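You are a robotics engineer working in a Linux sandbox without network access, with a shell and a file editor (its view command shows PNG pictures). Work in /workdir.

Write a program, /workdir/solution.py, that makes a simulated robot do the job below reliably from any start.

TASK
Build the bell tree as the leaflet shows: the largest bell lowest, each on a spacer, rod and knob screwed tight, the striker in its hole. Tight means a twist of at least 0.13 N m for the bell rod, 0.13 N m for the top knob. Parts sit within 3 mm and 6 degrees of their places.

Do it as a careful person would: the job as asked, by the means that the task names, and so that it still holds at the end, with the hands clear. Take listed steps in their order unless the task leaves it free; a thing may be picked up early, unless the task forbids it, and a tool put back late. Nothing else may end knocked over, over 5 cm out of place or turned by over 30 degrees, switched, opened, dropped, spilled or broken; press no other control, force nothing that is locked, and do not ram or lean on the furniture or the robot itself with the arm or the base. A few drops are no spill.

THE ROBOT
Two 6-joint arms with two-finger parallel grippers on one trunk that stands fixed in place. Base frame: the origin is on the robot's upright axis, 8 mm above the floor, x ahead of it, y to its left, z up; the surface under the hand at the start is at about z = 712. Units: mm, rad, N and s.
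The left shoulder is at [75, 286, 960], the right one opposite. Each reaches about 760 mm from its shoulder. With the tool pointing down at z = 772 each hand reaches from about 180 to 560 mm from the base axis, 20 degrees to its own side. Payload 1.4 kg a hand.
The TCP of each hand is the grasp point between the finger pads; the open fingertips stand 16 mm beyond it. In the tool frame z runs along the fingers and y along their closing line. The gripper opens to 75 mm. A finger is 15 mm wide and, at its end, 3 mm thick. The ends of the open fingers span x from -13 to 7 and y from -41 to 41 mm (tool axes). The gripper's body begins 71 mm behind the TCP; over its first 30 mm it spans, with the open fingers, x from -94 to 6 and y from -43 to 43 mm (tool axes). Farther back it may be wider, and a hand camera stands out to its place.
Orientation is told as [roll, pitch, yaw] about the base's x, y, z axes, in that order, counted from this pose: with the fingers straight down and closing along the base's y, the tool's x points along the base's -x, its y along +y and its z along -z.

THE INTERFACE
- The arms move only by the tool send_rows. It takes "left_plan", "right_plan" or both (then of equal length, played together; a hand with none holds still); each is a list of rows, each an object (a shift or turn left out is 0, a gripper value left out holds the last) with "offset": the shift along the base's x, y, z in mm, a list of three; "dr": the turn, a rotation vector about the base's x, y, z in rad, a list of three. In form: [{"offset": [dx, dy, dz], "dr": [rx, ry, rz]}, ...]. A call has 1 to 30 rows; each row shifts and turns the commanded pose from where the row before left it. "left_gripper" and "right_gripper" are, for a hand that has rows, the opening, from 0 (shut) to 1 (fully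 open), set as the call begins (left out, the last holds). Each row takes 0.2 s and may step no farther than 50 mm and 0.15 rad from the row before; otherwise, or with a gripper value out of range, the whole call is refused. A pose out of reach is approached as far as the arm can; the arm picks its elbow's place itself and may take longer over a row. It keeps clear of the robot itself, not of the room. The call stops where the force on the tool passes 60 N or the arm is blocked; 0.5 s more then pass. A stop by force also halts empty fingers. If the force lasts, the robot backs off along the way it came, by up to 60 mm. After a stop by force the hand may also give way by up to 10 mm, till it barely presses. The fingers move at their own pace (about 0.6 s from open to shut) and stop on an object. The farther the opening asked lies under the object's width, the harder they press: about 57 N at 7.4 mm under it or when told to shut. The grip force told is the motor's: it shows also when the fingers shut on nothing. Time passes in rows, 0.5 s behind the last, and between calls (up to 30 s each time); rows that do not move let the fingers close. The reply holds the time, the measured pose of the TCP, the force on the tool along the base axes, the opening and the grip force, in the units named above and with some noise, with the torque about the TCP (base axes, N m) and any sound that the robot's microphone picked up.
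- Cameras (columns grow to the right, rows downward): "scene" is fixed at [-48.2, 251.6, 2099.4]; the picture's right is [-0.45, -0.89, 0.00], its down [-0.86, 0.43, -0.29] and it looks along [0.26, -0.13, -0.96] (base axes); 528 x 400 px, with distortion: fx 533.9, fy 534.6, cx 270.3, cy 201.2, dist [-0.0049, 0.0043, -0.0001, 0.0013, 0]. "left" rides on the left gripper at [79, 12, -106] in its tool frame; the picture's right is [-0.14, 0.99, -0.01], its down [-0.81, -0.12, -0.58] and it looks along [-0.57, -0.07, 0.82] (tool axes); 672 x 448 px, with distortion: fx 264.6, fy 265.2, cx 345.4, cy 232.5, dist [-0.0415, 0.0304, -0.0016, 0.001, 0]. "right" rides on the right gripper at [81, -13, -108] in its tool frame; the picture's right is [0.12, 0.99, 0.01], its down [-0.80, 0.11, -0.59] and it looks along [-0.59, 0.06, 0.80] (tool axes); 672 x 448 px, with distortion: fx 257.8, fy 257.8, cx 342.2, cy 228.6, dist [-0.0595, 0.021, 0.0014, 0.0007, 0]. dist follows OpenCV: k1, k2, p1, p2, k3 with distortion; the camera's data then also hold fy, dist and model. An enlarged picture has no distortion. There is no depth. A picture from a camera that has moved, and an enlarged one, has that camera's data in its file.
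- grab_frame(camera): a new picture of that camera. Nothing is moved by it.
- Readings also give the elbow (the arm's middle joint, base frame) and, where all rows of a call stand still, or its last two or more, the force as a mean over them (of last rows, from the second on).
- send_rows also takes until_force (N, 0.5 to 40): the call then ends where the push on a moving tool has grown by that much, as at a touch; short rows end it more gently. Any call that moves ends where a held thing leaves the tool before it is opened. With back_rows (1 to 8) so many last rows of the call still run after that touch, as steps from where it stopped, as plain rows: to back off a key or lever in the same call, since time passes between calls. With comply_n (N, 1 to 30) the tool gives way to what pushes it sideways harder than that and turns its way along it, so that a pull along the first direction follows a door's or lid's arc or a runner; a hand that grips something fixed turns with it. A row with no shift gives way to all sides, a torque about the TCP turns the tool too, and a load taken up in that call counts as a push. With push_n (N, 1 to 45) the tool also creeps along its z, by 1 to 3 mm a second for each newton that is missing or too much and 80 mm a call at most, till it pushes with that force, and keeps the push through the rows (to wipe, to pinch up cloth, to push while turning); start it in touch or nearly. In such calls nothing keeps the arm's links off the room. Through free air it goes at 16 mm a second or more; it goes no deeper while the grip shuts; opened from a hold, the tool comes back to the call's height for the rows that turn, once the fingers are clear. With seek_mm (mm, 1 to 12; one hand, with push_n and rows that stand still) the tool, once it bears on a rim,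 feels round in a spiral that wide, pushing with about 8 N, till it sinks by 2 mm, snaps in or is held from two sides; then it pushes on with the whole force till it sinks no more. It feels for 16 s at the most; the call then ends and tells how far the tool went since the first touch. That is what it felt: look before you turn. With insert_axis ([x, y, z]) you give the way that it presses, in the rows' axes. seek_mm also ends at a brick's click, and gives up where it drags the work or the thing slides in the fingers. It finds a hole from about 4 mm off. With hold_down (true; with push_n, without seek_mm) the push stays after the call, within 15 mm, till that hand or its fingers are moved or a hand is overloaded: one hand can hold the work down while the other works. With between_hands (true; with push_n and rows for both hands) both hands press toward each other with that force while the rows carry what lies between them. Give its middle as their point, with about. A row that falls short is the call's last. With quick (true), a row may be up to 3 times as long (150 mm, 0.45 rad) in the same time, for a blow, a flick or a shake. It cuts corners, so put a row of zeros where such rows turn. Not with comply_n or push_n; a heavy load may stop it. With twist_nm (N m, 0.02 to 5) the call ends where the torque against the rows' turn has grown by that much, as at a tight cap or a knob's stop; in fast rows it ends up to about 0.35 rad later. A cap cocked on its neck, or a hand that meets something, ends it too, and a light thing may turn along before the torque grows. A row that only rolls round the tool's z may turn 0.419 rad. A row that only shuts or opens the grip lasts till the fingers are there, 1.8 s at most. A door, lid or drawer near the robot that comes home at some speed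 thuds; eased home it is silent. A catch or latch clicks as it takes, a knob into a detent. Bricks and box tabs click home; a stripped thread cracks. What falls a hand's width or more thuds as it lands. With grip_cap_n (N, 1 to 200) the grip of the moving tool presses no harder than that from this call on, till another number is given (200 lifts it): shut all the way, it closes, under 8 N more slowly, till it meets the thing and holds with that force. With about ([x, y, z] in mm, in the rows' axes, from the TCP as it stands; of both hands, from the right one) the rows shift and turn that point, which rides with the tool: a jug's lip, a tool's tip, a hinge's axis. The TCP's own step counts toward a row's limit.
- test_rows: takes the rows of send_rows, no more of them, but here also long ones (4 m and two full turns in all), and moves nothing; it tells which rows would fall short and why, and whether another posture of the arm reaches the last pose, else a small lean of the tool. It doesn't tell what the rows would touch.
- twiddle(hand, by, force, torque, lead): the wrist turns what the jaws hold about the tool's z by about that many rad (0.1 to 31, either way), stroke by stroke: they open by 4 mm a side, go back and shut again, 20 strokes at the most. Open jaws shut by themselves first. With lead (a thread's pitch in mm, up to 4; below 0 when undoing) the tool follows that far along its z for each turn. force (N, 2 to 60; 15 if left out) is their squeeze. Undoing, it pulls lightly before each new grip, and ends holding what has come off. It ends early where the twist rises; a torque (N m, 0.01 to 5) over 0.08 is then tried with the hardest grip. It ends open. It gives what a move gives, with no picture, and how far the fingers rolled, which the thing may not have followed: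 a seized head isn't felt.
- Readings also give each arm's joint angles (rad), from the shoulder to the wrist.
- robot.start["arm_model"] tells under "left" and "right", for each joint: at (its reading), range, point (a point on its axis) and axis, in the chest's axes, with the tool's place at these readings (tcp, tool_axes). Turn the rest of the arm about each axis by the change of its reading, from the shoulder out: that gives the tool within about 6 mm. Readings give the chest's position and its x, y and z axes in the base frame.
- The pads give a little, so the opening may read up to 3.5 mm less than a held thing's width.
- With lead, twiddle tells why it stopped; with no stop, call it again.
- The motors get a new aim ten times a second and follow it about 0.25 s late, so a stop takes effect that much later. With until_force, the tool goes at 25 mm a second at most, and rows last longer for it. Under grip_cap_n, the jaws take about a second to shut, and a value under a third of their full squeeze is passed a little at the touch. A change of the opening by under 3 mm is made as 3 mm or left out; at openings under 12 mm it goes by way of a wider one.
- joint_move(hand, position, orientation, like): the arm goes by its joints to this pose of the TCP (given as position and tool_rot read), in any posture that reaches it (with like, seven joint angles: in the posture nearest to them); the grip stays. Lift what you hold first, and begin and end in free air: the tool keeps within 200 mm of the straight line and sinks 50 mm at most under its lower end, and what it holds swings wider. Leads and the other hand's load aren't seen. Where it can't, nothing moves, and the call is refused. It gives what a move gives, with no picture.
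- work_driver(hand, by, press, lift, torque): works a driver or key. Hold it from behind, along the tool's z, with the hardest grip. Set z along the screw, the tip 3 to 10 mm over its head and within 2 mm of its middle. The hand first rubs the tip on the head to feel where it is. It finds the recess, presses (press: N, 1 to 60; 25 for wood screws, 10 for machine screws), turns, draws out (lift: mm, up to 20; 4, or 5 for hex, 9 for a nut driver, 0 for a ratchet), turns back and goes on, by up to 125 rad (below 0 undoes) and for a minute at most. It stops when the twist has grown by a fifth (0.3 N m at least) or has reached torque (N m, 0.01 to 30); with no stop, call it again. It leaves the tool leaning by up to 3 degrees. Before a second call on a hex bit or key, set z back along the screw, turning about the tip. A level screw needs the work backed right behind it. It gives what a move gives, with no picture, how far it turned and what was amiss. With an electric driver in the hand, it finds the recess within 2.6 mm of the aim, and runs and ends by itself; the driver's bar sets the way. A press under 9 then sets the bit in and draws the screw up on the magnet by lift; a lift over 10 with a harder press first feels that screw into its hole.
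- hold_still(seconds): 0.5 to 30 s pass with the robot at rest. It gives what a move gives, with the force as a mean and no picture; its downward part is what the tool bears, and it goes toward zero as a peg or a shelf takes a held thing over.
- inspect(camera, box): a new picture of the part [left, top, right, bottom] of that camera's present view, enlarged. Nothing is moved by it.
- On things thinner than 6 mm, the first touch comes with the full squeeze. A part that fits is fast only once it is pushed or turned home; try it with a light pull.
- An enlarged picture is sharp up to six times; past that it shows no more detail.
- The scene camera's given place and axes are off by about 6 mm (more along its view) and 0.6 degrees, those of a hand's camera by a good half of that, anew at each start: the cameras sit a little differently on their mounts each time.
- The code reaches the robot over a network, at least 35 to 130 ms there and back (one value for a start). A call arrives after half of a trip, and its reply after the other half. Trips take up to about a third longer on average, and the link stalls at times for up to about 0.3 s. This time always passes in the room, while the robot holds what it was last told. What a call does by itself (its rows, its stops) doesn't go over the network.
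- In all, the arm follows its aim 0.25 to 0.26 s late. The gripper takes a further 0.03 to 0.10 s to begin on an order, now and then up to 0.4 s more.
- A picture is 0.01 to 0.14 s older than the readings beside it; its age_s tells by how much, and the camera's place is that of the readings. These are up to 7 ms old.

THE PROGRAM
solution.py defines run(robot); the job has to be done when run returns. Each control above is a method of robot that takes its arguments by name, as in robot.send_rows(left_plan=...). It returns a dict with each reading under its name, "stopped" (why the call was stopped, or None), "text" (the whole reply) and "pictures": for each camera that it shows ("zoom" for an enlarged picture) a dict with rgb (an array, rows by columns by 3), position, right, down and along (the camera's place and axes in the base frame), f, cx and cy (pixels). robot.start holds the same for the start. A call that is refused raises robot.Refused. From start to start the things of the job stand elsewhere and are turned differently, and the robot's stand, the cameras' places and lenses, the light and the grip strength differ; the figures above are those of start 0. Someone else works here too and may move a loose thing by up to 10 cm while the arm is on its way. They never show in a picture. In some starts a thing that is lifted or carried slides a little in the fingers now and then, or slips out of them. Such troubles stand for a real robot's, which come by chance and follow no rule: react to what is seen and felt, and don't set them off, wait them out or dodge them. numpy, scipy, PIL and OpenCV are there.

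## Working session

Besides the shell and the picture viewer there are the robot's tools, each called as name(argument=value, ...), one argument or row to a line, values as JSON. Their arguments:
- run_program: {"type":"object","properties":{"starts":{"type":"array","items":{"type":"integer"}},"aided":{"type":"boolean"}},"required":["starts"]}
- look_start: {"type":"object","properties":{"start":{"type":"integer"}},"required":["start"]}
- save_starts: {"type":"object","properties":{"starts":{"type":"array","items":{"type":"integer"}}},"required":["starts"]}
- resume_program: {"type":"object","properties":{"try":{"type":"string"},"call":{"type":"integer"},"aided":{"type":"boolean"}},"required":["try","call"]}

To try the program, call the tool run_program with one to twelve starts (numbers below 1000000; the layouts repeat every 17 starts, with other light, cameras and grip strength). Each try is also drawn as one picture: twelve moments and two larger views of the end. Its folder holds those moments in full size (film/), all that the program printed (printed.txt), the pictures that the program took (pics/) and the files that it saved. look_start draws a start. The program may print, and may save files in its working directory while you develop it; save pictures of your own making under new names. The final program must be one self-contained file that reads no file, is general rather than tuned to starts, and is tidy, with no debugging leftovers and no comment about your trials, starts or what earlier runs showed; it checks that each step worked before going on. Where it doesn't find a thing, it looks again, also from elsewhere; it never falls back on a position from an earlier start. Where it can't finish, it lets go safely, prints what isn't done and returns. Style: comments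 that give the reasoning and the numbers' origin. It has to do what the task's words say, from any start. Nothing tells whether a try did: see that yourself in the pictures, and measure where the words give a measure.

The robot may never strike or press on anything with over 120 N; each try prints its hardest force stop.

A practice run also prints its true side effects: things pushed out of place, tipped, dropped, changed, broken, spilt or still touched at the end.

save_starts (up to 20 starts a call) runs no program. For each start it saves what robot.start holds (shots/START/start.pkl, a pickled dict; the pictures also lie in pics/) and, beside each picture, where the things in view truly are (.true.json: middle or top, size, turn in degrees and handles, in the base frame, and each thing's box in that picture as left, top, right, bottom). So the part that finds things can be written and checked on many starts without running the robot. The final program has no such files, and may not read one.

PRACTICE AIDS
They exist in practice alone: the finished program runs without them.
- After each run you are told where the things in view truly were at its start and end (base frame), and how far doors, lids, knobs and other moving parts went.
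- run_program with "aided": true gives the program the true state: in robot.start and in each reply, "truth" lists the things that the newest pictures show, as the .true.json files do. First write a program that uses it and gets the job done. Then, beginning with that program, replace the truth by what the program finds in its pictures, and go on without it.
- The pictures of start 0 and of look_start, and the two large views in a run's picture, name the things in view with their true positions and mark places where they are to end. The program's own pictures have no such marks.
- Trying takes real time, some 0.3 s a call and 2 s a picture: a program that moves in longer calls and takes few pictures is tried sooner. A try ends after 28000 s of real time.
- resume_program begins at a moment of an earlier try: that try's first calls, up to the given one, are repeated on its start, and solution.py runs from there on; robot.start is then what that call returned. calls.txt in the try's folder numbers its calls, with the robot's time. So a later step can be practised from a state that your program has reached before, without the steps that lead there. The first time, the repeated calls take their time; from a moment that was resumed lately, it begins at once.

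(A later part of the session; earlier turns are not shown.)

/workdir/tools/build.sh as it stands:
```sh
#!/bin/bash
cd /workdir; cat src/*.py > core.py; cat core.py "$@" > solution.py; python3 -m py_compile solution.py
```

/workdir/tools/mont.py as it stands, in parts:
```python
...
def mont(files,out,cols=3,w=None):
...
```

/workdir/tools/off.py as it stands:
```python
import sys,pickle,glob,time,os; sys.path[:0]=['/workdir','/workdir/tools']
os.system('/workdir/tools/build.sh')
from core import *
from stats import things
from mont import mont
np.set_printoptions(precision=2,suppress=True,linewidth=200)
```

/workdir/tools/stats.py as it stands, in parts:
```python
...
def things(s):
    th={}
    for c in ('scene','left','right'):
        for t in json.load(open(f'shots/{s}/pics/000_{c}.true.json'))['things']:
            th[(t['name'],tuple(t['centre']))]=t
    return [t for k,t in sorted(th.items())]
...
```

```bash
cd /workdir && cat lib0.py tools/t_cal.py tools/t_surv.py tools/t_ortho.py tools/stats.py tools/mont.py; ls runs/009_start0 runs/006_start13; ls shots/0 shots/0/pics
```

```text
import numpy as np, cv2, pickle, time
from scipy.spatial.transform import Rotation as Ro
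np.set_printoptions(precision=2,suppress=True,linewidth=200)
DOWN=np.diag([-1.,1,-1])
def rv(v): return Ro.from_rotvec(v).as_matrix()
def tool(yaw=0,pitch=0,roll=0): return Ro.from_euler('xyz',[roll,pitch,yaw]).as_matrix()@DOWN
class Bot:
    def __init__(s,robot):
        s.r=robot; s.last=robot.start; s.log=[]
        s.cmd={h:s.pose(h) for h in ('left','right')}
    def pose(s,h):
        return np.array(s.last[h+'_position']), Ro.from_euler('xyz',s.last[h+'_tool_rot']).as_matrix()@DOWN
    def go(s,h,p=None,R=None,step=35,hold=0,grip=None,**kw):
        p0,R0=s.cmd[h]; p=p0 if p is None else np.array(p,float); R=R0 if R is None else R
        w=Ro.from_matrix(R@R0.T).as_rotvec()
        n=int(max(1,np.ceil(np.linalg.norm(p-p0)/step),np.ceil(np.linalg.norm(w)/0.12)))
        rows=[{'offset':list((p-p0)/n),'dr':list(w/n)}]*n+[{'offset':[0,0,0]}]*hold
        if grip is not None: kw[h+'_gripper']=grip
        for i in range(0,len(rows),30):
            s.last=s.r.send_rows(**{h+'_plan':rows[i:i+30]},**kw)
        s.cmd[h]=(p,R)
        if s.last['stopped']: print('STOP',s.last['stopped'])
        return s.last
    def err(s,h):
        p,R=s.pose(h); return p-s.cmd[h][0], np.degrees(Ro.from_matrix(R@s.cmd[h][1].T).as_rotvec())
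    def pic(s,cam,box=None,tag=''):
        r=s.r.grab_frame(camera=cam) if box is None else s.r.inspect(camera=cam,box=[float(b) for b in box])
        p=list(r['pictures'].values())[0]
        s.log.append(dict(cam=cam,box=box,tag=tag,pic=p,read={k:v for k,v in s.last.items() if k not in('pictures','text')},truth=r.get('truth')))
        return p
    def save(s):
        pickle.dump(dict(start=s.r.start,log=s.log),open('log.pkl','wb'))
def proj(p,X):
    R=np.array([p['right'],p['down'],p['along']]); c=(np.atleast_2d(X)-p['position'])@R.T
    x,y=c[:,0]/c[:,2],c[:,1]/c[:,2]; d=p.get('dist',np.zeros(5)); r=x*x+y*y; k=1+d[0]*r+d[1]*r*r
    return np.c_[p['cx']+p['f']*(x*k+2*d[2]*x*y+d[3]*(r+2*x*x)),p['cy']+p.get('fy',p['f'])*(y*k+d[2]*(r+2*y*y)+2*d[3]*x*y)]
class Kin:
    def __init__(s,start,h):
        m=start['arm_model'][h]; k=[0,1,3,4,5,6]; o=np.array([0,0,round(start['chest position'][2])])
        s.q0=np.array(m['at'])[k]; s.lim=np.array(m['range'])[k]; s.pt=np.array(m['point'])[k]+o
        s.ax=np.array(m['axis'])[k]; s.ax/=np.linalg.norm(s.ax,axis=1)[:,None]; s.tcp=np.array(m['tcp'])+o
        s.R0=Ro.from_matrix(np.array(m['tool_axes']).T).as_matrix()
    def fk(s,q,jac=False):
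        R=np.eye(3); t=np.zeros(3); A=[];P=[]
        for i in range(6):
            A.append(R@s.ax[i]); P.append(R@s.pt[i]+t)
            Ri=cv2.Rodrigues(s.ax[i]*(q[i]-s.q0[i]))[0]; t=t+R@(s.pt[i]-Ri@s.pt[i]); R=R@Ri
        p=R@s.tcp+t
        if jac:
            A=np.array(A); return p,R@s.R0,np.vstack([np.cross(A,p-np.array(P)).T,A.T])
        return p,R@s.R0
    def ik(s,p,R,q=None):
        if q is None:
            a=np.arctan2(*(p-s.pt[0])[1::-1]); q=np.array([a*s.ax[0][2],.7,1.3,1,1.57,0])
        q=np.array(q,float)
        for i in range(40):
            p1,R1,J=s.fk(q,True); e=np.r_[p-p1,200*cv2.Rodrigues(R@R1.T)[0].ravel()]; J[3:]*=200
            if np.linalg.norm(e)<.05: return q
            d=np.linalg.solve(J.T@J+50*np.eye(6),J.T@e); q+=d*min(1,.5/np.abs(d).max())
        return None
    def margin(s,p,R):
        q=s.ik(np.array(p,float),R)
        return -9 if q is None else min((q-s.lim[:,0]).min(),(s.lim[:,1]-q).min())
def ray(p,uv):
    K=np.array([[p['f'],0,p['cx']],[0,p.get('fy',p['f']),p['cy']],[0,0,1]])
    x=cv2.undistortPoints(np.array(uv,float).reshape(-1,1,2),K,np.array(p.get('dist',np.zeros(5)))).reshape(-1,2)
    d=np.c_[x,np.ones(len(x))]@np.array([p['right'],p['down'],p['along']]); return d/np.linalg.norm(d,axis=1)[:,None]
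from off import *
for d in sorted(glob.glob('runs/009*')):
    L=pickle.load(open(d+'/log.pkl','rb')); M={h:ArmModel(h,L['start']) for h in HANDS}; V=[]; pq=0; play=0
    for e in L['log']:
        v=View(e['pic']); h=e['cam']; v.opening=e['read'][h+'_opening']; M[h].register(v,0.); play=np.clip(play+(v.joints[0]-pq)/SWING_PLAY,-1,1); pq=v.joints[0]; v.play=play; v.tag=e['tag']; V.append(v)
    for h in HANDS:
        T=[v for v in V if v.hand==h and v.tag=='tip']
        S=[(finger_end(s,v.opening),find_finger_end(v,s)) for v,s in zip(T,(-1,1,-1,1))]
        m=M[h].fit_mount(S); C=M[h].mount(); c=[apply(inverse(C),t) for t,s in S]
        print(h,round(m,2),M[h].mount_shift,np.array([(s[1]*a[2]-a)[0] for s,a in zip(S,c)]))
    t=time.time(); n,P=calibrate(M,[v for v in V if v.tag=='survey']); print(d,n,len(P),round(time.time()-t,1))
    for h in HANDS: print(np.degrees(M[h].errors))
    for v in V:
        if v.tag!='survey': M[v.hand].correct(v)
    pickle.dump((M,V,P),open('my/cal_%s.pkl'%d.split('start')[-1],'wb'))
mont([np.where(gripper_mask(v,0)[...,None],v.rgb//2+[[[90,0,0]]],v.rgb).astype('u1')[...,::-1] for v in (V[0],V[1],V[3],V[4],V[6],V[-2])],'my/m.png',3,500)
from off import *
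ims=[]
for s in (0,3,9,10,15):
    M,V,P=pickle.load(open(f'my/cal_{s}.pkl','rb')); th=things(s); z=[t for t in th if t['name']=='bell rod'][0]['foot_top_z'][0]
    V=[v for v in V if v.tag=='survey']; t0=time.time()
    for h in HANDS:
        w=white_of([v for v in V if v.hand==h])
        for v in V:
            if v.hand==h: v.white=w
    A=agreement(V); mat=largest_slab(A[...,1],'mat'); base=largest_slab(A[...,2],'base')
    print(s,z,'mat',mat.frame[:3,3],mat.half,np.degrees(mat.frame[1,0]).round(1),'base',base.frame[:3,3],base.half,np.degrees(base.frame[1,0]).round(1))
    Ls=lumps(A[...,0],lambda p:(base.beyond(p)>10)&(mat.beyond(p)<110)); print(round(time.time()-t0,1))
    out=[]
    for p,r in Ls:
        t=min(th,key=lambda t:norm((p-t['centre'])[:2])); e=p-t['centre']
        out.append(f"{t['name'].replace('bell ','').replace('wooden ','')[:4]} {r:.0f} {e.astype(int).tolist()}" if norm(e[:2])<20 else f'?? {r:.0f} {p.astype(int).tolist()}')
    print('; '.join(out))
    im=(255*A[...,0].max(0)).astype('u1'); im=np.dstack([im,np.maximum(im,(90*A[8,...,1]).astype('u1')),im])
    for p,r in Ls: cv2.circle(im,(int((p[1]-GRID_Y[0])/2),int((p[0]-GRID_X[0])/2)),int(r/2),(0,0,255),1)
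    ims.append(im[::-1,::-1].copy())
mont(ims[:4],'my/m.png',2)
from off import *
ims=[];zs=[]
for s in (0,3,9,10,15):
    M,V,P=pickle.load(open(f'my/cal_{s}.pkl','rb')); th=things(s); z=[t for t in th if t['name']=='bell rod'][0]['foot_top_z'][0]
    X,Y=np.meshgrid(np.arange(760,120,-1.5),np.arange(700,-600,-1.5),indexing='ij'); G=np.stack([X,Y,0*X+z+5],-1); A=[]
    for v in V:
        if v.tag!='survey':
            if v.tag not in('f','tip') : zs.append(cv2.resize(v.rgb[74:374,186:486,::-1],None,fx=.5,fy=.5,interpolation=cv2.INTER_AREA))
            continue
        u=v.project(G); ok=v.inside(u)&(sample(gripper_mask(v).astype('u1'),u)==0)&(angle(G-v.place,-UP)<.95); a=sample(v.rgb,u).astype('f4'); a[~ok]=np.nan; A.append(a)
    im=np.nan_to_num(np.nanmedian(A,0)).astype('u1')[...,::-1].copy()
    for t in th: cv2.circle(im,(round((700-t['centre'][1])/1.5),round((760-t['centre'][0])/1.5)),1,(255,0,255),-1)
    ims.append(im)
mont(ims[:4],'my/m.png',2); mont(zs[::3][:50],'my/m2.png',10)
import pickle, json, numpy as np, glob, collections
def things(s):
    th={}
    for c in ('scene','left','right'):
        for t in json.load(open(f'shots/{s}/pics/000_{c}.true.json'))['things']:
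            th[(t['name'],tuple(t['centre']))]=t
    return [t for k,t in sorted(th.items())]
if __name__=='__main__':
    S=sorted(int(p.split('/')[-1]) for p in glob.glob('shots/*'))
    for s in (0,17,34,51,3,20,37):
        d=pickle.load(open(f'shots/{s}/start.pkl','rb')); p=d['pictures']['scene']
        print(s,p['position'],p['f'],d['left_position'],'; '.join(f"{t['name'].replace(' banded bell','').replace('wooden ','')} {[int(x) for x in t['centre']]}"+(f" t{t['tilt']}" if t['tilt'] else '') for t in things(s)[:10]))
    by=collections.defaultdict(list)
    for s in S:
        for t in things(s): by[t['name']].append(t['centre']+t['size']+[t['tilt'],s])
    for n,v in by.items():
        v=np.array(v); print(n,len(v),v.min(0)[:6],v.max(0)[:6],'tilts',[(int(a[7]),int(a[6])) for a in v if a[6]>3])
    for h in ('left','right'):
        F=[];P=[]
        for s in S:
            d=pickle.load(open(f'shots/{s}/start.pkl','rb')); p=d['pictures'][h]
            R=np.array(d['arm_model'][h]['tool_axes']).T
            P.append(list(R.T@(p['position']-d[h+'_position']))+list(R.T@p['along'])+list(R.T@p['right'])+[p['f'],p['dist'][0]])
        P=np.array(P); np.set_printoptions(precision=2,suppress=True,linewidth=200); print(h,P.min(0),P.max(0),sep='\n')
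import sys, cv2, numpy as np
def mont(files,out,cols=3,w=None):
    ims=[cv2.imread(f) if isinstance(f,str) else f for f in files]
    if w: ims=[cv2.resize(i,(w,int(i.shape[0]*w/i.shape[1])),interpolation=cv2.INTER_AREA if w<i.shape[1] else cv2.INTER_CUBIC) for i in ims]
    H=max(i.shape[0] for i in ims);W=max(i.shape[1] for i in ims)
    rows=(len(ims)+cols-1)//cols
    o=np.zeros((rows*H,cols*W,3),np.uint8)
    for k,i in enumerate(ims):
        i=i.copy()
        if isinstance(files[k],str): cv2.putText(i,files[k].split('/')[-1][:-4],(3,14),0,0.5,(0,255,255),1)
        o[k//cols*H:k//cols*H+i.shape[0],k%cols*W:k%cols*W+i.shape[1]]=i
    cv2.imwrite(out,o)
if __name__=='__main__':
    mont(sys.argv[4:],sys.argv[1],int(sys.argv[2]),int(sys.argv[3]) or None)
runs/006_start13:
calls.txt
film
film.png
log.pkl
pics
printed.txt
solution.py

runs/009_start0:
calls.txt
film
film.png
log.pkl
pics
printed.txt
solution.py
shots/0:
pics
start.pkl

shots/0/pics:
000_left.json
000_left.png
000_left.true.json
000_right.json
000_right.png
000_right.true.json
000_scene.json
000_scene.png
000_scene.true.json
```

View /workdir/start0/pics/000_scene.png

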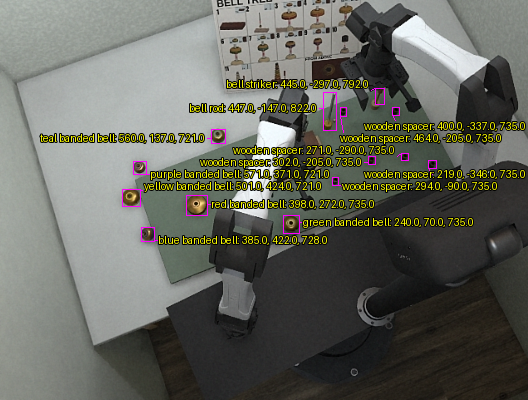

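View /workdir/start0/pics/000_left.png

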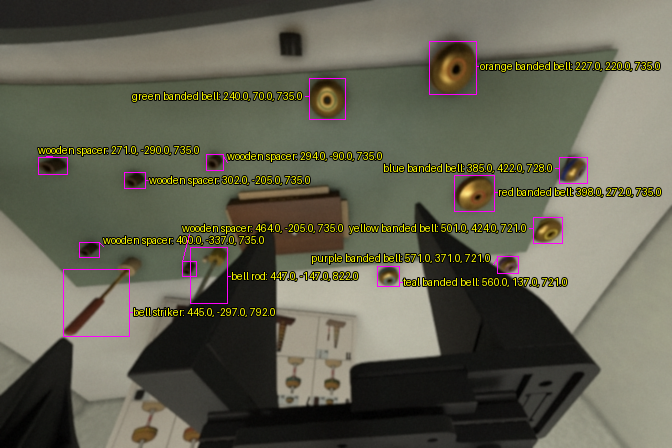

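View /workdir/my/m.png

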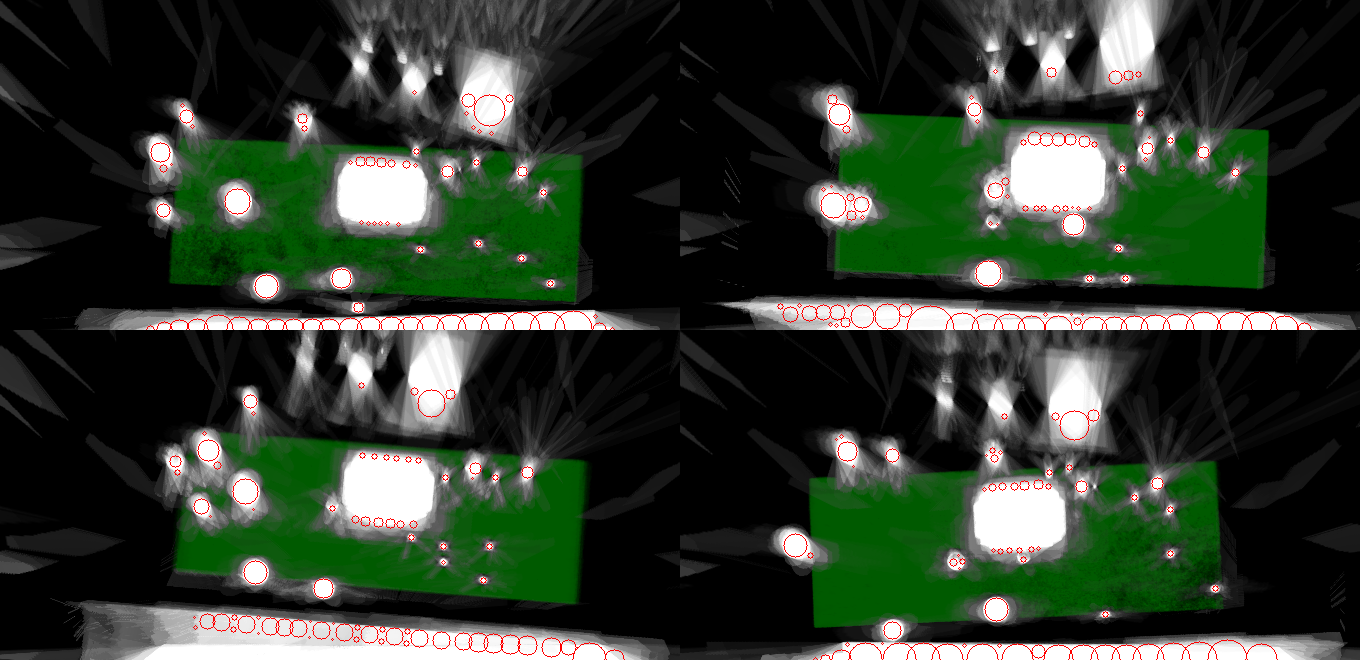

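```bash
cd /workdir && cat > tools/t_a.py <<'E'
from off import *
L=pickle.load(open('runs/006_start13/log.pkl','rb'))
print([(i,e['cam'],e['tag']) for i,e in enumerate(L['log'])])
for t in things(13)[:4]+things(13)[-3:]: print(t)
print(L['start'].keys())
tr=L['start'].get('truth'); print(type(tr), tr if not tr else (tr.keys() if isinstance(tr,dict) else tr[0]))
mont([e['pic']['rgb'][...,::-1] for e in L['log'] if e['box'] is not None][:12],'my/m.png',4,400)
E
python3 tools/t_a.py; cat runs/009_start0/solution.py | tail -50; python3 -c "
import json;d=json.load(open('shots/0/pics/000_scene.true.json'));print({k:v for k,v in d.items() if k!='things'})"
```

```text
[(0, 'right', ''), (1, 'right', ''), (2, 'right', ''), (3, 'right', ''), (4, 'right', ''), (5, 'right', ''), (6, 'right', ''), (7, 'right', ''), (8, 'right', ''), (9, 'right', ''), (10, 'right', ''), (11, 'right', ''), (12, 'right', ''), (13, 'left', ''), (14, 'left', ''), (15, 'left', ''), (16, 'left', ''), (17, 'left', ''), (18, 'left', ''), (19, 'left', ''), (20, 'left', '')]
{'name': 'bell rod', 'centre': [496.0, -217.0, 836.0], 'size': [25.0, 25.0, 196.0], 'yaw': 78.0, 'tilt': 0, 'foot_top_z': [738.0, 934.0], 'box': [305, 221, 320, 340]}
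{'name': 'bell striker', 'centre': [517.0, -329.0, 806.0], 'size': [14.0, 14.0, 136.0], 'yaw': -92.0, 'tilt': 2, 'foot_top_z': [738.0, 874.0], 'box': [224, 233, 248, 298]}
{'name': 'blue banded bell', 'centre': [386.0, 73.0, 747.0], 'size': [37.0, 37.0, 18.0], 'yaw': -127.0, 'tilt': 0, 'foot_top_z': [738.0, 756.0], 'box': [484, 196, 510, 218]}
{'name': 'green banded bell', 'centre': [414.0, 400.0, 742.0], 'size': [45.0, 45.0, 18.0], 'yaw': -154.0, 'tilt': 23, 'foot_top_z': [721.0, 762.0], 'box': [597, 231, 622, 250]}
{'name': 'wooden spacer', 'centre': [488.0, -257.0, 748.0], 'size': [16.0, 16.0, 19.0], 'yaw': 67.0, 'tilt': 0, 'foot_top_z': [738.0, 757.0], 'box': [286, 217, 295, 232]}
{'name': 'wooden spacer', 'centre': [539.0, -247.0, 748.0], 'size': [16.0, 16.0, 19.0], 'yaw': -145.0, 'tilt': 0, 'foot_top_z': [738.0, 757.0], 'box': [287, 239, 296, 252]}
{'name': 'yellow banded bell', 'centre': [528.0, 398.0, 741.0], 'size': [49.0, 49.0, 18.0], 'yaw': -16.0, 'tilt': 21, 'foot_top_z': [722.0, 760.0], 'box': [554, 265, 577, 282]}
dict_keys(['stopped', 'text', 'time_s', 'left_position', 'left_tool_rot', 'left_contact_force', 'left_moment', 'left_opening', 'left_grasp_force', 'left_joint angles', 'left_elbow', 'right_position', 'right_tool_rot', 'right_contact_force', 'right_moment', 'right_opening', 'right_grasp_force', 'right_joint angles', 'right_elbow', 'chest position', 'chest axes', 'truth', 'pictures', 'arm_model'])
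<class 'list'> {'name': 'red banded bell', 'centre': [448.0, 248.0, 747.0], 'size': [56.0, 56.0, 18.0], 'yaw': -92.0, 'tilt': 0, 'foot_top_z': [738.0, 756.0]}
        R=np.eye(3); t=np.zeros(3); A=[];P=[]
        for i in range(6):
            A.append(R@s.ax[i]); P.append(R@s.pt[i]+t)
            Ri=cv2.Rodrigues(s.ax[i]*(q[i]-s.q0[i]))[0]; t=t+R@(s.pt[i]-Ri@s.pt[i]); R=R@Ri
        p=R@s.tcp+t
        if jac:
            A=np.array(A); return p,R@s.R0,np.vstack([np.cross(A,p-np.array(P)).T,A.T])
        return p,R@s.R0
    def ik(s,p,R,q=None):
        if q is None:
            a=np.arctan2(*(p-s.pt[0])[1::-1]); q=np.array([a*s.ax[0][2],.7,1.3,1,1.57,0])
        q=np.array(q,float)
        for i in range(40):
            p1,R1,J=s.fk(q,True); e=np.r_[p-p1,200*cv2.Rodrigues(R@R1.T)[0].ravel()]; J[3:]*=200
            if np.linalg.norm(e)<.05: return q
            d=np.linalg.solve(J.T@J+50*np.eye(6),J.T@e); q+=d*min(1,.5/np.abs(d).max())
        return None
    def margin(s,p,R):
        q=s.ik(np.array(p,float),R)
        return -9 if q is None else min((q-s.lim[:,0]).min(),(s.lim[:,1]-q).min())
def ray(p,uv):
    K=np.array([[p['f'],0,p['cx']],[0,p.get('fy',p['f']),p['cy']],[0,0,1]])
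    x=cv2.undistortPoints(np.array(uv,float).reshape(-1,1,2),K,np.array(p.get('dist',np.zeros(5)))).reshape(-1,2)
    d=np.c_[x,np.ones(len(x))]@np.array([p['right'],p['down'],p['along']]); return d/np.linalg.norm(d,axis=1)[:,None]
SURVEY=[(290, 480, 1010, -60, -10, 5),(300, 420, 1010, -40, -10, 20),(340, 330, 1010, -50, -5, 5),(240, 220, 1060, -70, 25, 10),(250, 160, 1010, -70, -5, 20),(450, -20, 1010, -20, 35, 20),(300, -50, 1010, -10, 35, -25),(400, -80, 1060, 40, -10, -25),(240, 20, 1010, 60, -10, -20),(350, 190, 1010, 60, -10, -15),(320, 210, 1060, 80, 0, -15),(450, 210, 1010, 10, 40, -20),(290, 270, 1010, 40, -5, -10),(280, 330, 1060, 40, 10, -10),(300, 380, 1010, 80, 0, -10),(290, 450, 1010, 10, 15, -15)]
def run(robot):
    b=Bot(robot); rng=np.random.default_rng(0)
    park={'left':[270,480,1010],'right':[270,-480,1010]}
    for h in park:
        p=b.pose(h)[0]; b.go(h,[min(p[0],330),p[1],1010]); b.go(h,park[h])
    for h,sg in (('left',1),('right',-1)):
        b.go(h,[330,sg*480,1010],tool(sg*.5,-.4))
        for g in (1,.25):
            b.go(h,grip=g,hold=4); f=b.pic(h,tag='f'); p,R=b.pose(h)
            for y in (-1,1):
                u=proj(f,p+R@[7,y*(b.last[h+'_opening']/2+1.5),15])[0]
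                b.pic(h,[u[0]-56,u[1]-37.3,u[0]+56,u[1]+37.3],tag='tip')
        b.go(h,grip=0.03,hold=3)
        for x,y,z,yaw,t,roll in SURVEY:
            p=np.array([x,sg*y,z]); R=tool(*np.radians([sg*yaw,-t,sg*roll]))
            b.go(h,p,R,hold=1); f=b.pic(h,tag='survey')
            c=[]
            for t in b.log[-1]['truth']:
                if 'box' in t and t['size'][2]<30:
                    u=np.reshape(t['box'],(2,2)).mean(0); d=t['centre']-f['position']
                    if 56<u[0]<616 and 38<u[1]<410 and np.hypot(*d[:2])<-d[2]*.9: c.append((u,t['name']))
            for i in rng.permutation(len(c))[:1]:
                u=c[i][0]; b.pic(h,[u[0]-56,u[1]-37.3,u[0]+56,u[1]+37.3],tag=c[i][1])
        b.go(h,park[h],tool())
    b.save()
{'time_s': 0.0}
```

View /workdir/my/m.png

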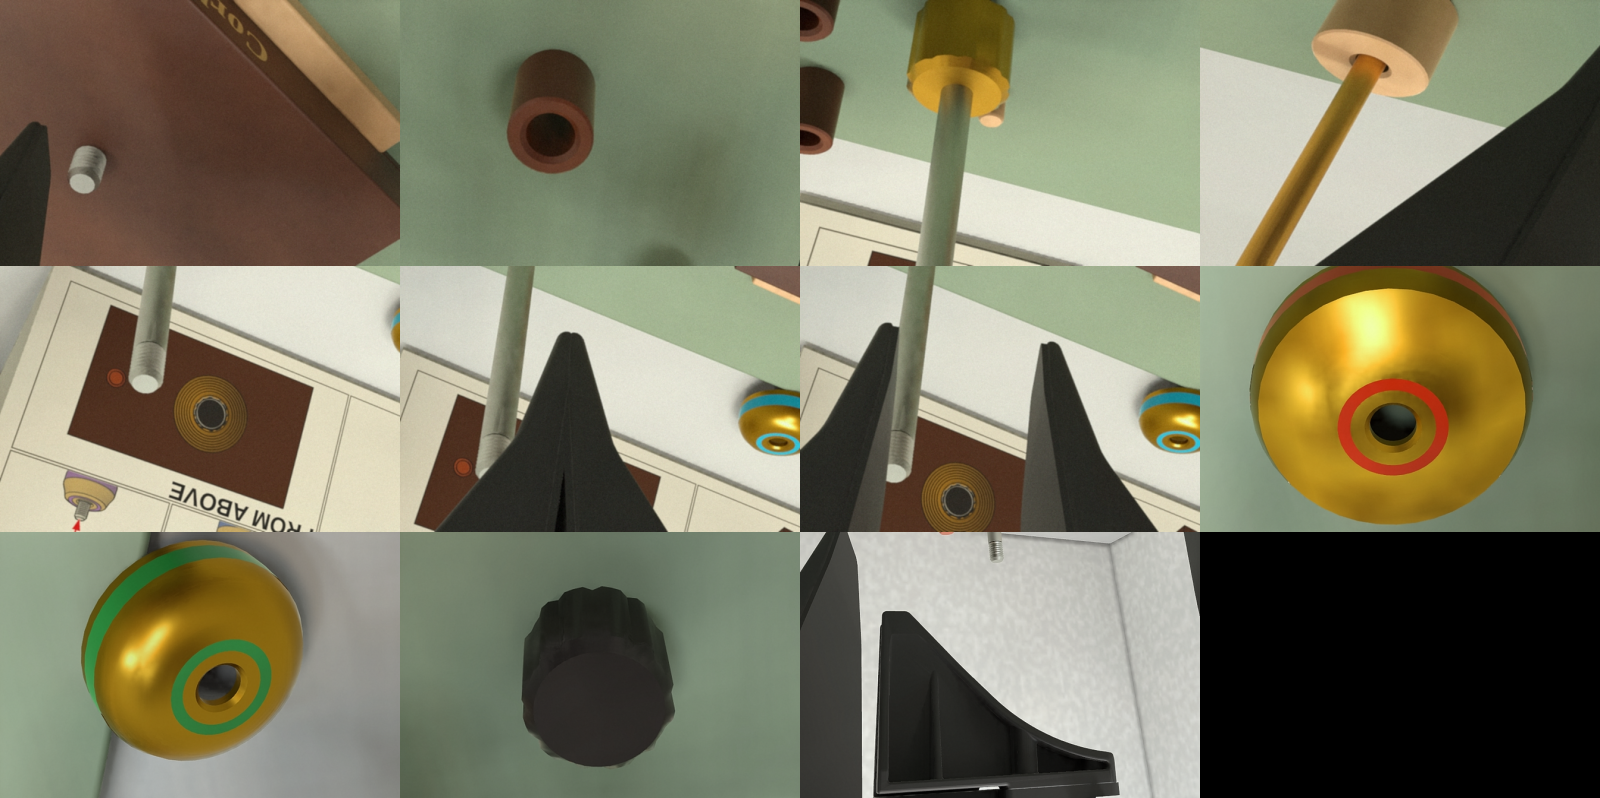

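```bash
cd /workdir && cat > tools/t_a.py <<'E'
from off import *
import collections
D=collections.defaultdict(list); Ls=[]
for s in range(57):
    th=things(s); r=[t for t in th if t['name']=='bell rod']
    if not r: continue
    L=r[0]['size'][2]; Ls.append(L)
    for n in set(t['name'] for t in th):
        t=[t for t in th if t['name']==n][0]; D[n].append(np.r_[t['size'],L])
print(sorted(Ls))
for n,v in sorted(D.items()):
    v=np.array(v); a=v[:,:3]/v[:,3:]*192; print(n,len(v),a.mean(0),a.std(0))
for s in range(17):
    th=sum([things(k) for k in range(s,57,17)],[]); f=lambda n:next(([int(x) for x in t['centre']] for t in th if n in t['name']),None)
    print(s,f('base'),f('rod'),f('striker'),f('knob'))
print(sorted(glob.glob('runs/008_start13/pics/*.png')))
mont(sorted(glob.glob('runs/008_start13/pics/*.png'))[3:9],'my/m.png',3,500)
E
python3 tools/t_a.py
```

```text
[186.0, 186.0, 186.0, 187.0, 187.0, 187.0, 189.0, 189.0, 189.0, 189.0, 190.0, 190.0, 190.0, 190.0, 190.0, 190.0, 190.0, 191.0, 191.0, 191.0, 192.0, 192.0, 192.0, 192.0, 192.0, 192.0, 192.0, 192.0, 192.0, 192.0, 193.0, 193.0, 193.0, 193.0, 193.0, 193.0, 193.0, 195.0, 195.0, 195.0, 196.0, 196.0, 196.0, 198.0, 198.0, 198.0, 199.0, 199.0, 199.0, 199.0, 199.0, 199.0, 199.0, 201.0, 201.0, 201.0, 201.0]
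bell rod 57 [ 24.84  24.84 192.  ] [0.29 0.29 0.  ]
bell striker 57 [ 13.26  13.26 133.28] [0.26 0.26 0.32]
blue banded bell 57 [36.09 36.09 18.13] [0.27 0.27 0.24]
green banded bell 57 [43.74 43.74 18.13] [0.29 0.29 0.24]
orange banded bell 57 [51.43 51.43 18.13] [0.31 0.31 0.24]
purple banded bell 57 [32.3  32.3  18.13] [0.33 0.33 0.24]
red banded bell 57 [55.22 55.22 18.13] [0.31 0.31 0.24]
teal banded bell 57 [39.92 39.92 18.13] [0.29 0.29 0.24]
top knob 1 [24.49 24.49 20.57] [0. 0. 0.]
wooden spacer 57 [15.2  15.2  19.07] [0.24 0.24 0.25]
yellow banded bell 57 [47.61 47.61 18.13] [0.28 0.28 0.24]
0 None [447, -147, 822] [445, -297, 792] None
1 None [474, -7, 818] [500, -140, 789] None
2 None [449, -152, 831] [464, -274, 802] None
3 None [493, -185, 841] [486, -298, 810] None
4 None [469, -132, 821] [488, -283, 792] None
5 None [553, -64, 834] [560, -166, 804] None
6 None [524, -89, 829] [532, -235, 800] None
7 None [473, -107, 824] [455, -253, 795] None
8 None [521, -103, 827] [521, -233, 797] None
9 None [512, -191, 820] [505, -296, 790] None
10 None [477, -43, 832] [486, -195, 802] None
11 None [513, -144, 818] [510, -248, 790] None
12 None [481, -28, 828] [515, -171, 798] None
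13 None [496, -217, 836] [517, -329, 806] [312, 64, 749]
14 None [509, -67, 833] [497, -174, 803] None
15 None [531, -161, 838] [546, -274, 807] None
16 None [481, -86, 829] [475, -192, 800] None
['runs/008_start13/pics/000_left.png', 'runs/008_start13/pics/000_right.png', 'runs/008_start13/pics/000_scene.png', 'runs/008_start13/pics/006_right.png', 'runs/008_start13/pics/007_zoom.png', 'runs/008_start13/pics/011_right.png', 'runs/008_start13/pics/012_zoom.png', 'runs/008_start13/pics/015_right.png', 'runs/008_start13/pics/016_zoom.png', 'runs/008_start13/pics/020_right.png', 'runs/008_start13/pics/021_zoom.png', 'runs/008_start13/pics/025_right.png', 'runs/008_start13/pics/026_zoom.png', 'runs/008_start13/pics/031_right.png', 'runs/008_start13/pics/032_zoom.png', 'runs/008_start13/pics/037_right.png', 'runs/008_start13/pics/039_right.png', 'runs/008_start13/pics/042_right.png']
```

View /workdir/my/m.png

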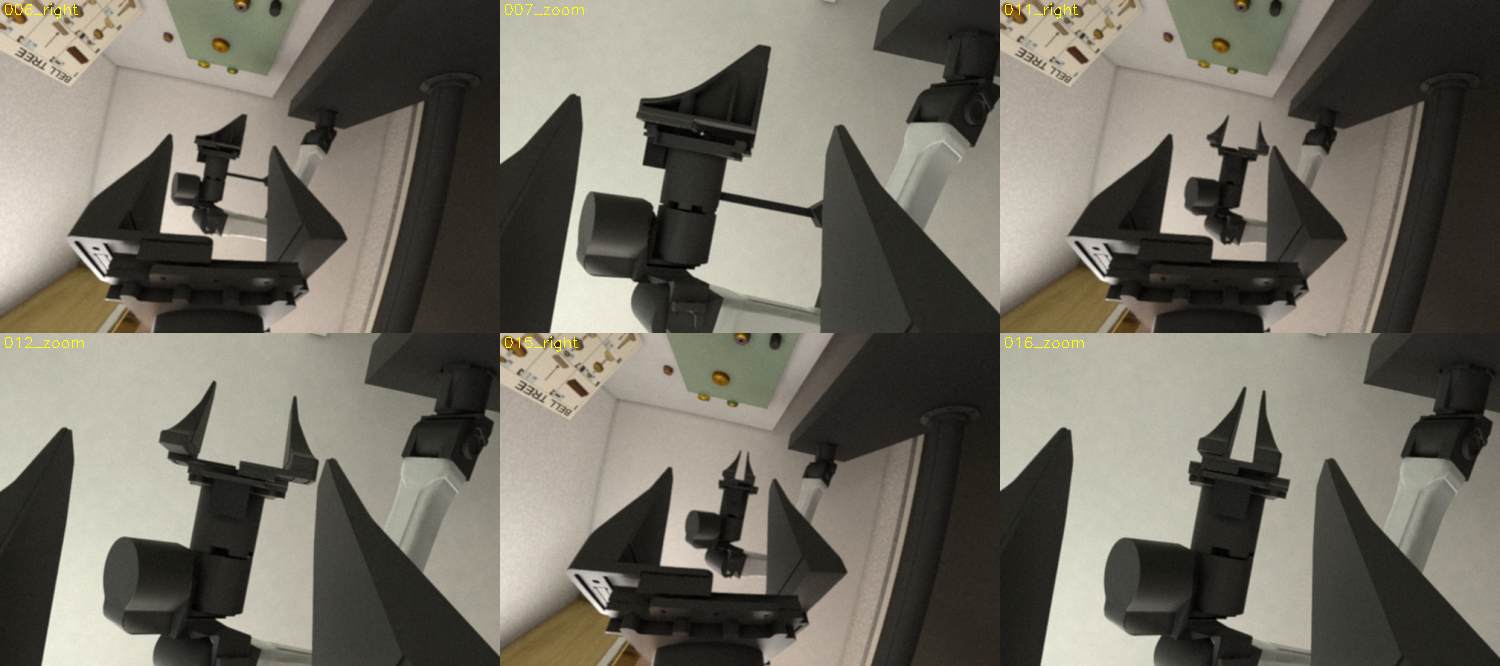

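```bash
cd /workdir
cat > tools/t_a.py <<'E'
from off import *
L=pickle.load(open('runs/006_start13/log.pkl','rb'))
Z=[e['pic']['rgb'][...,::-1] for e in L['log'] if e['box'] is not None]
g=lambda i:(255*(i/255.)**.6).astype('u1')
mont([Z[7],Z[8],g(Z[9]),Z[2],g(cv2.resize(Z[0][170:394,0:336],None,fx=2,fy=2)),cv2.resize(Z[4][40:264,80:416],None,fx=2,fy=2)],'my/m.png',2)
E
python3 tools/t_a.py
```

```text
(no output)
```

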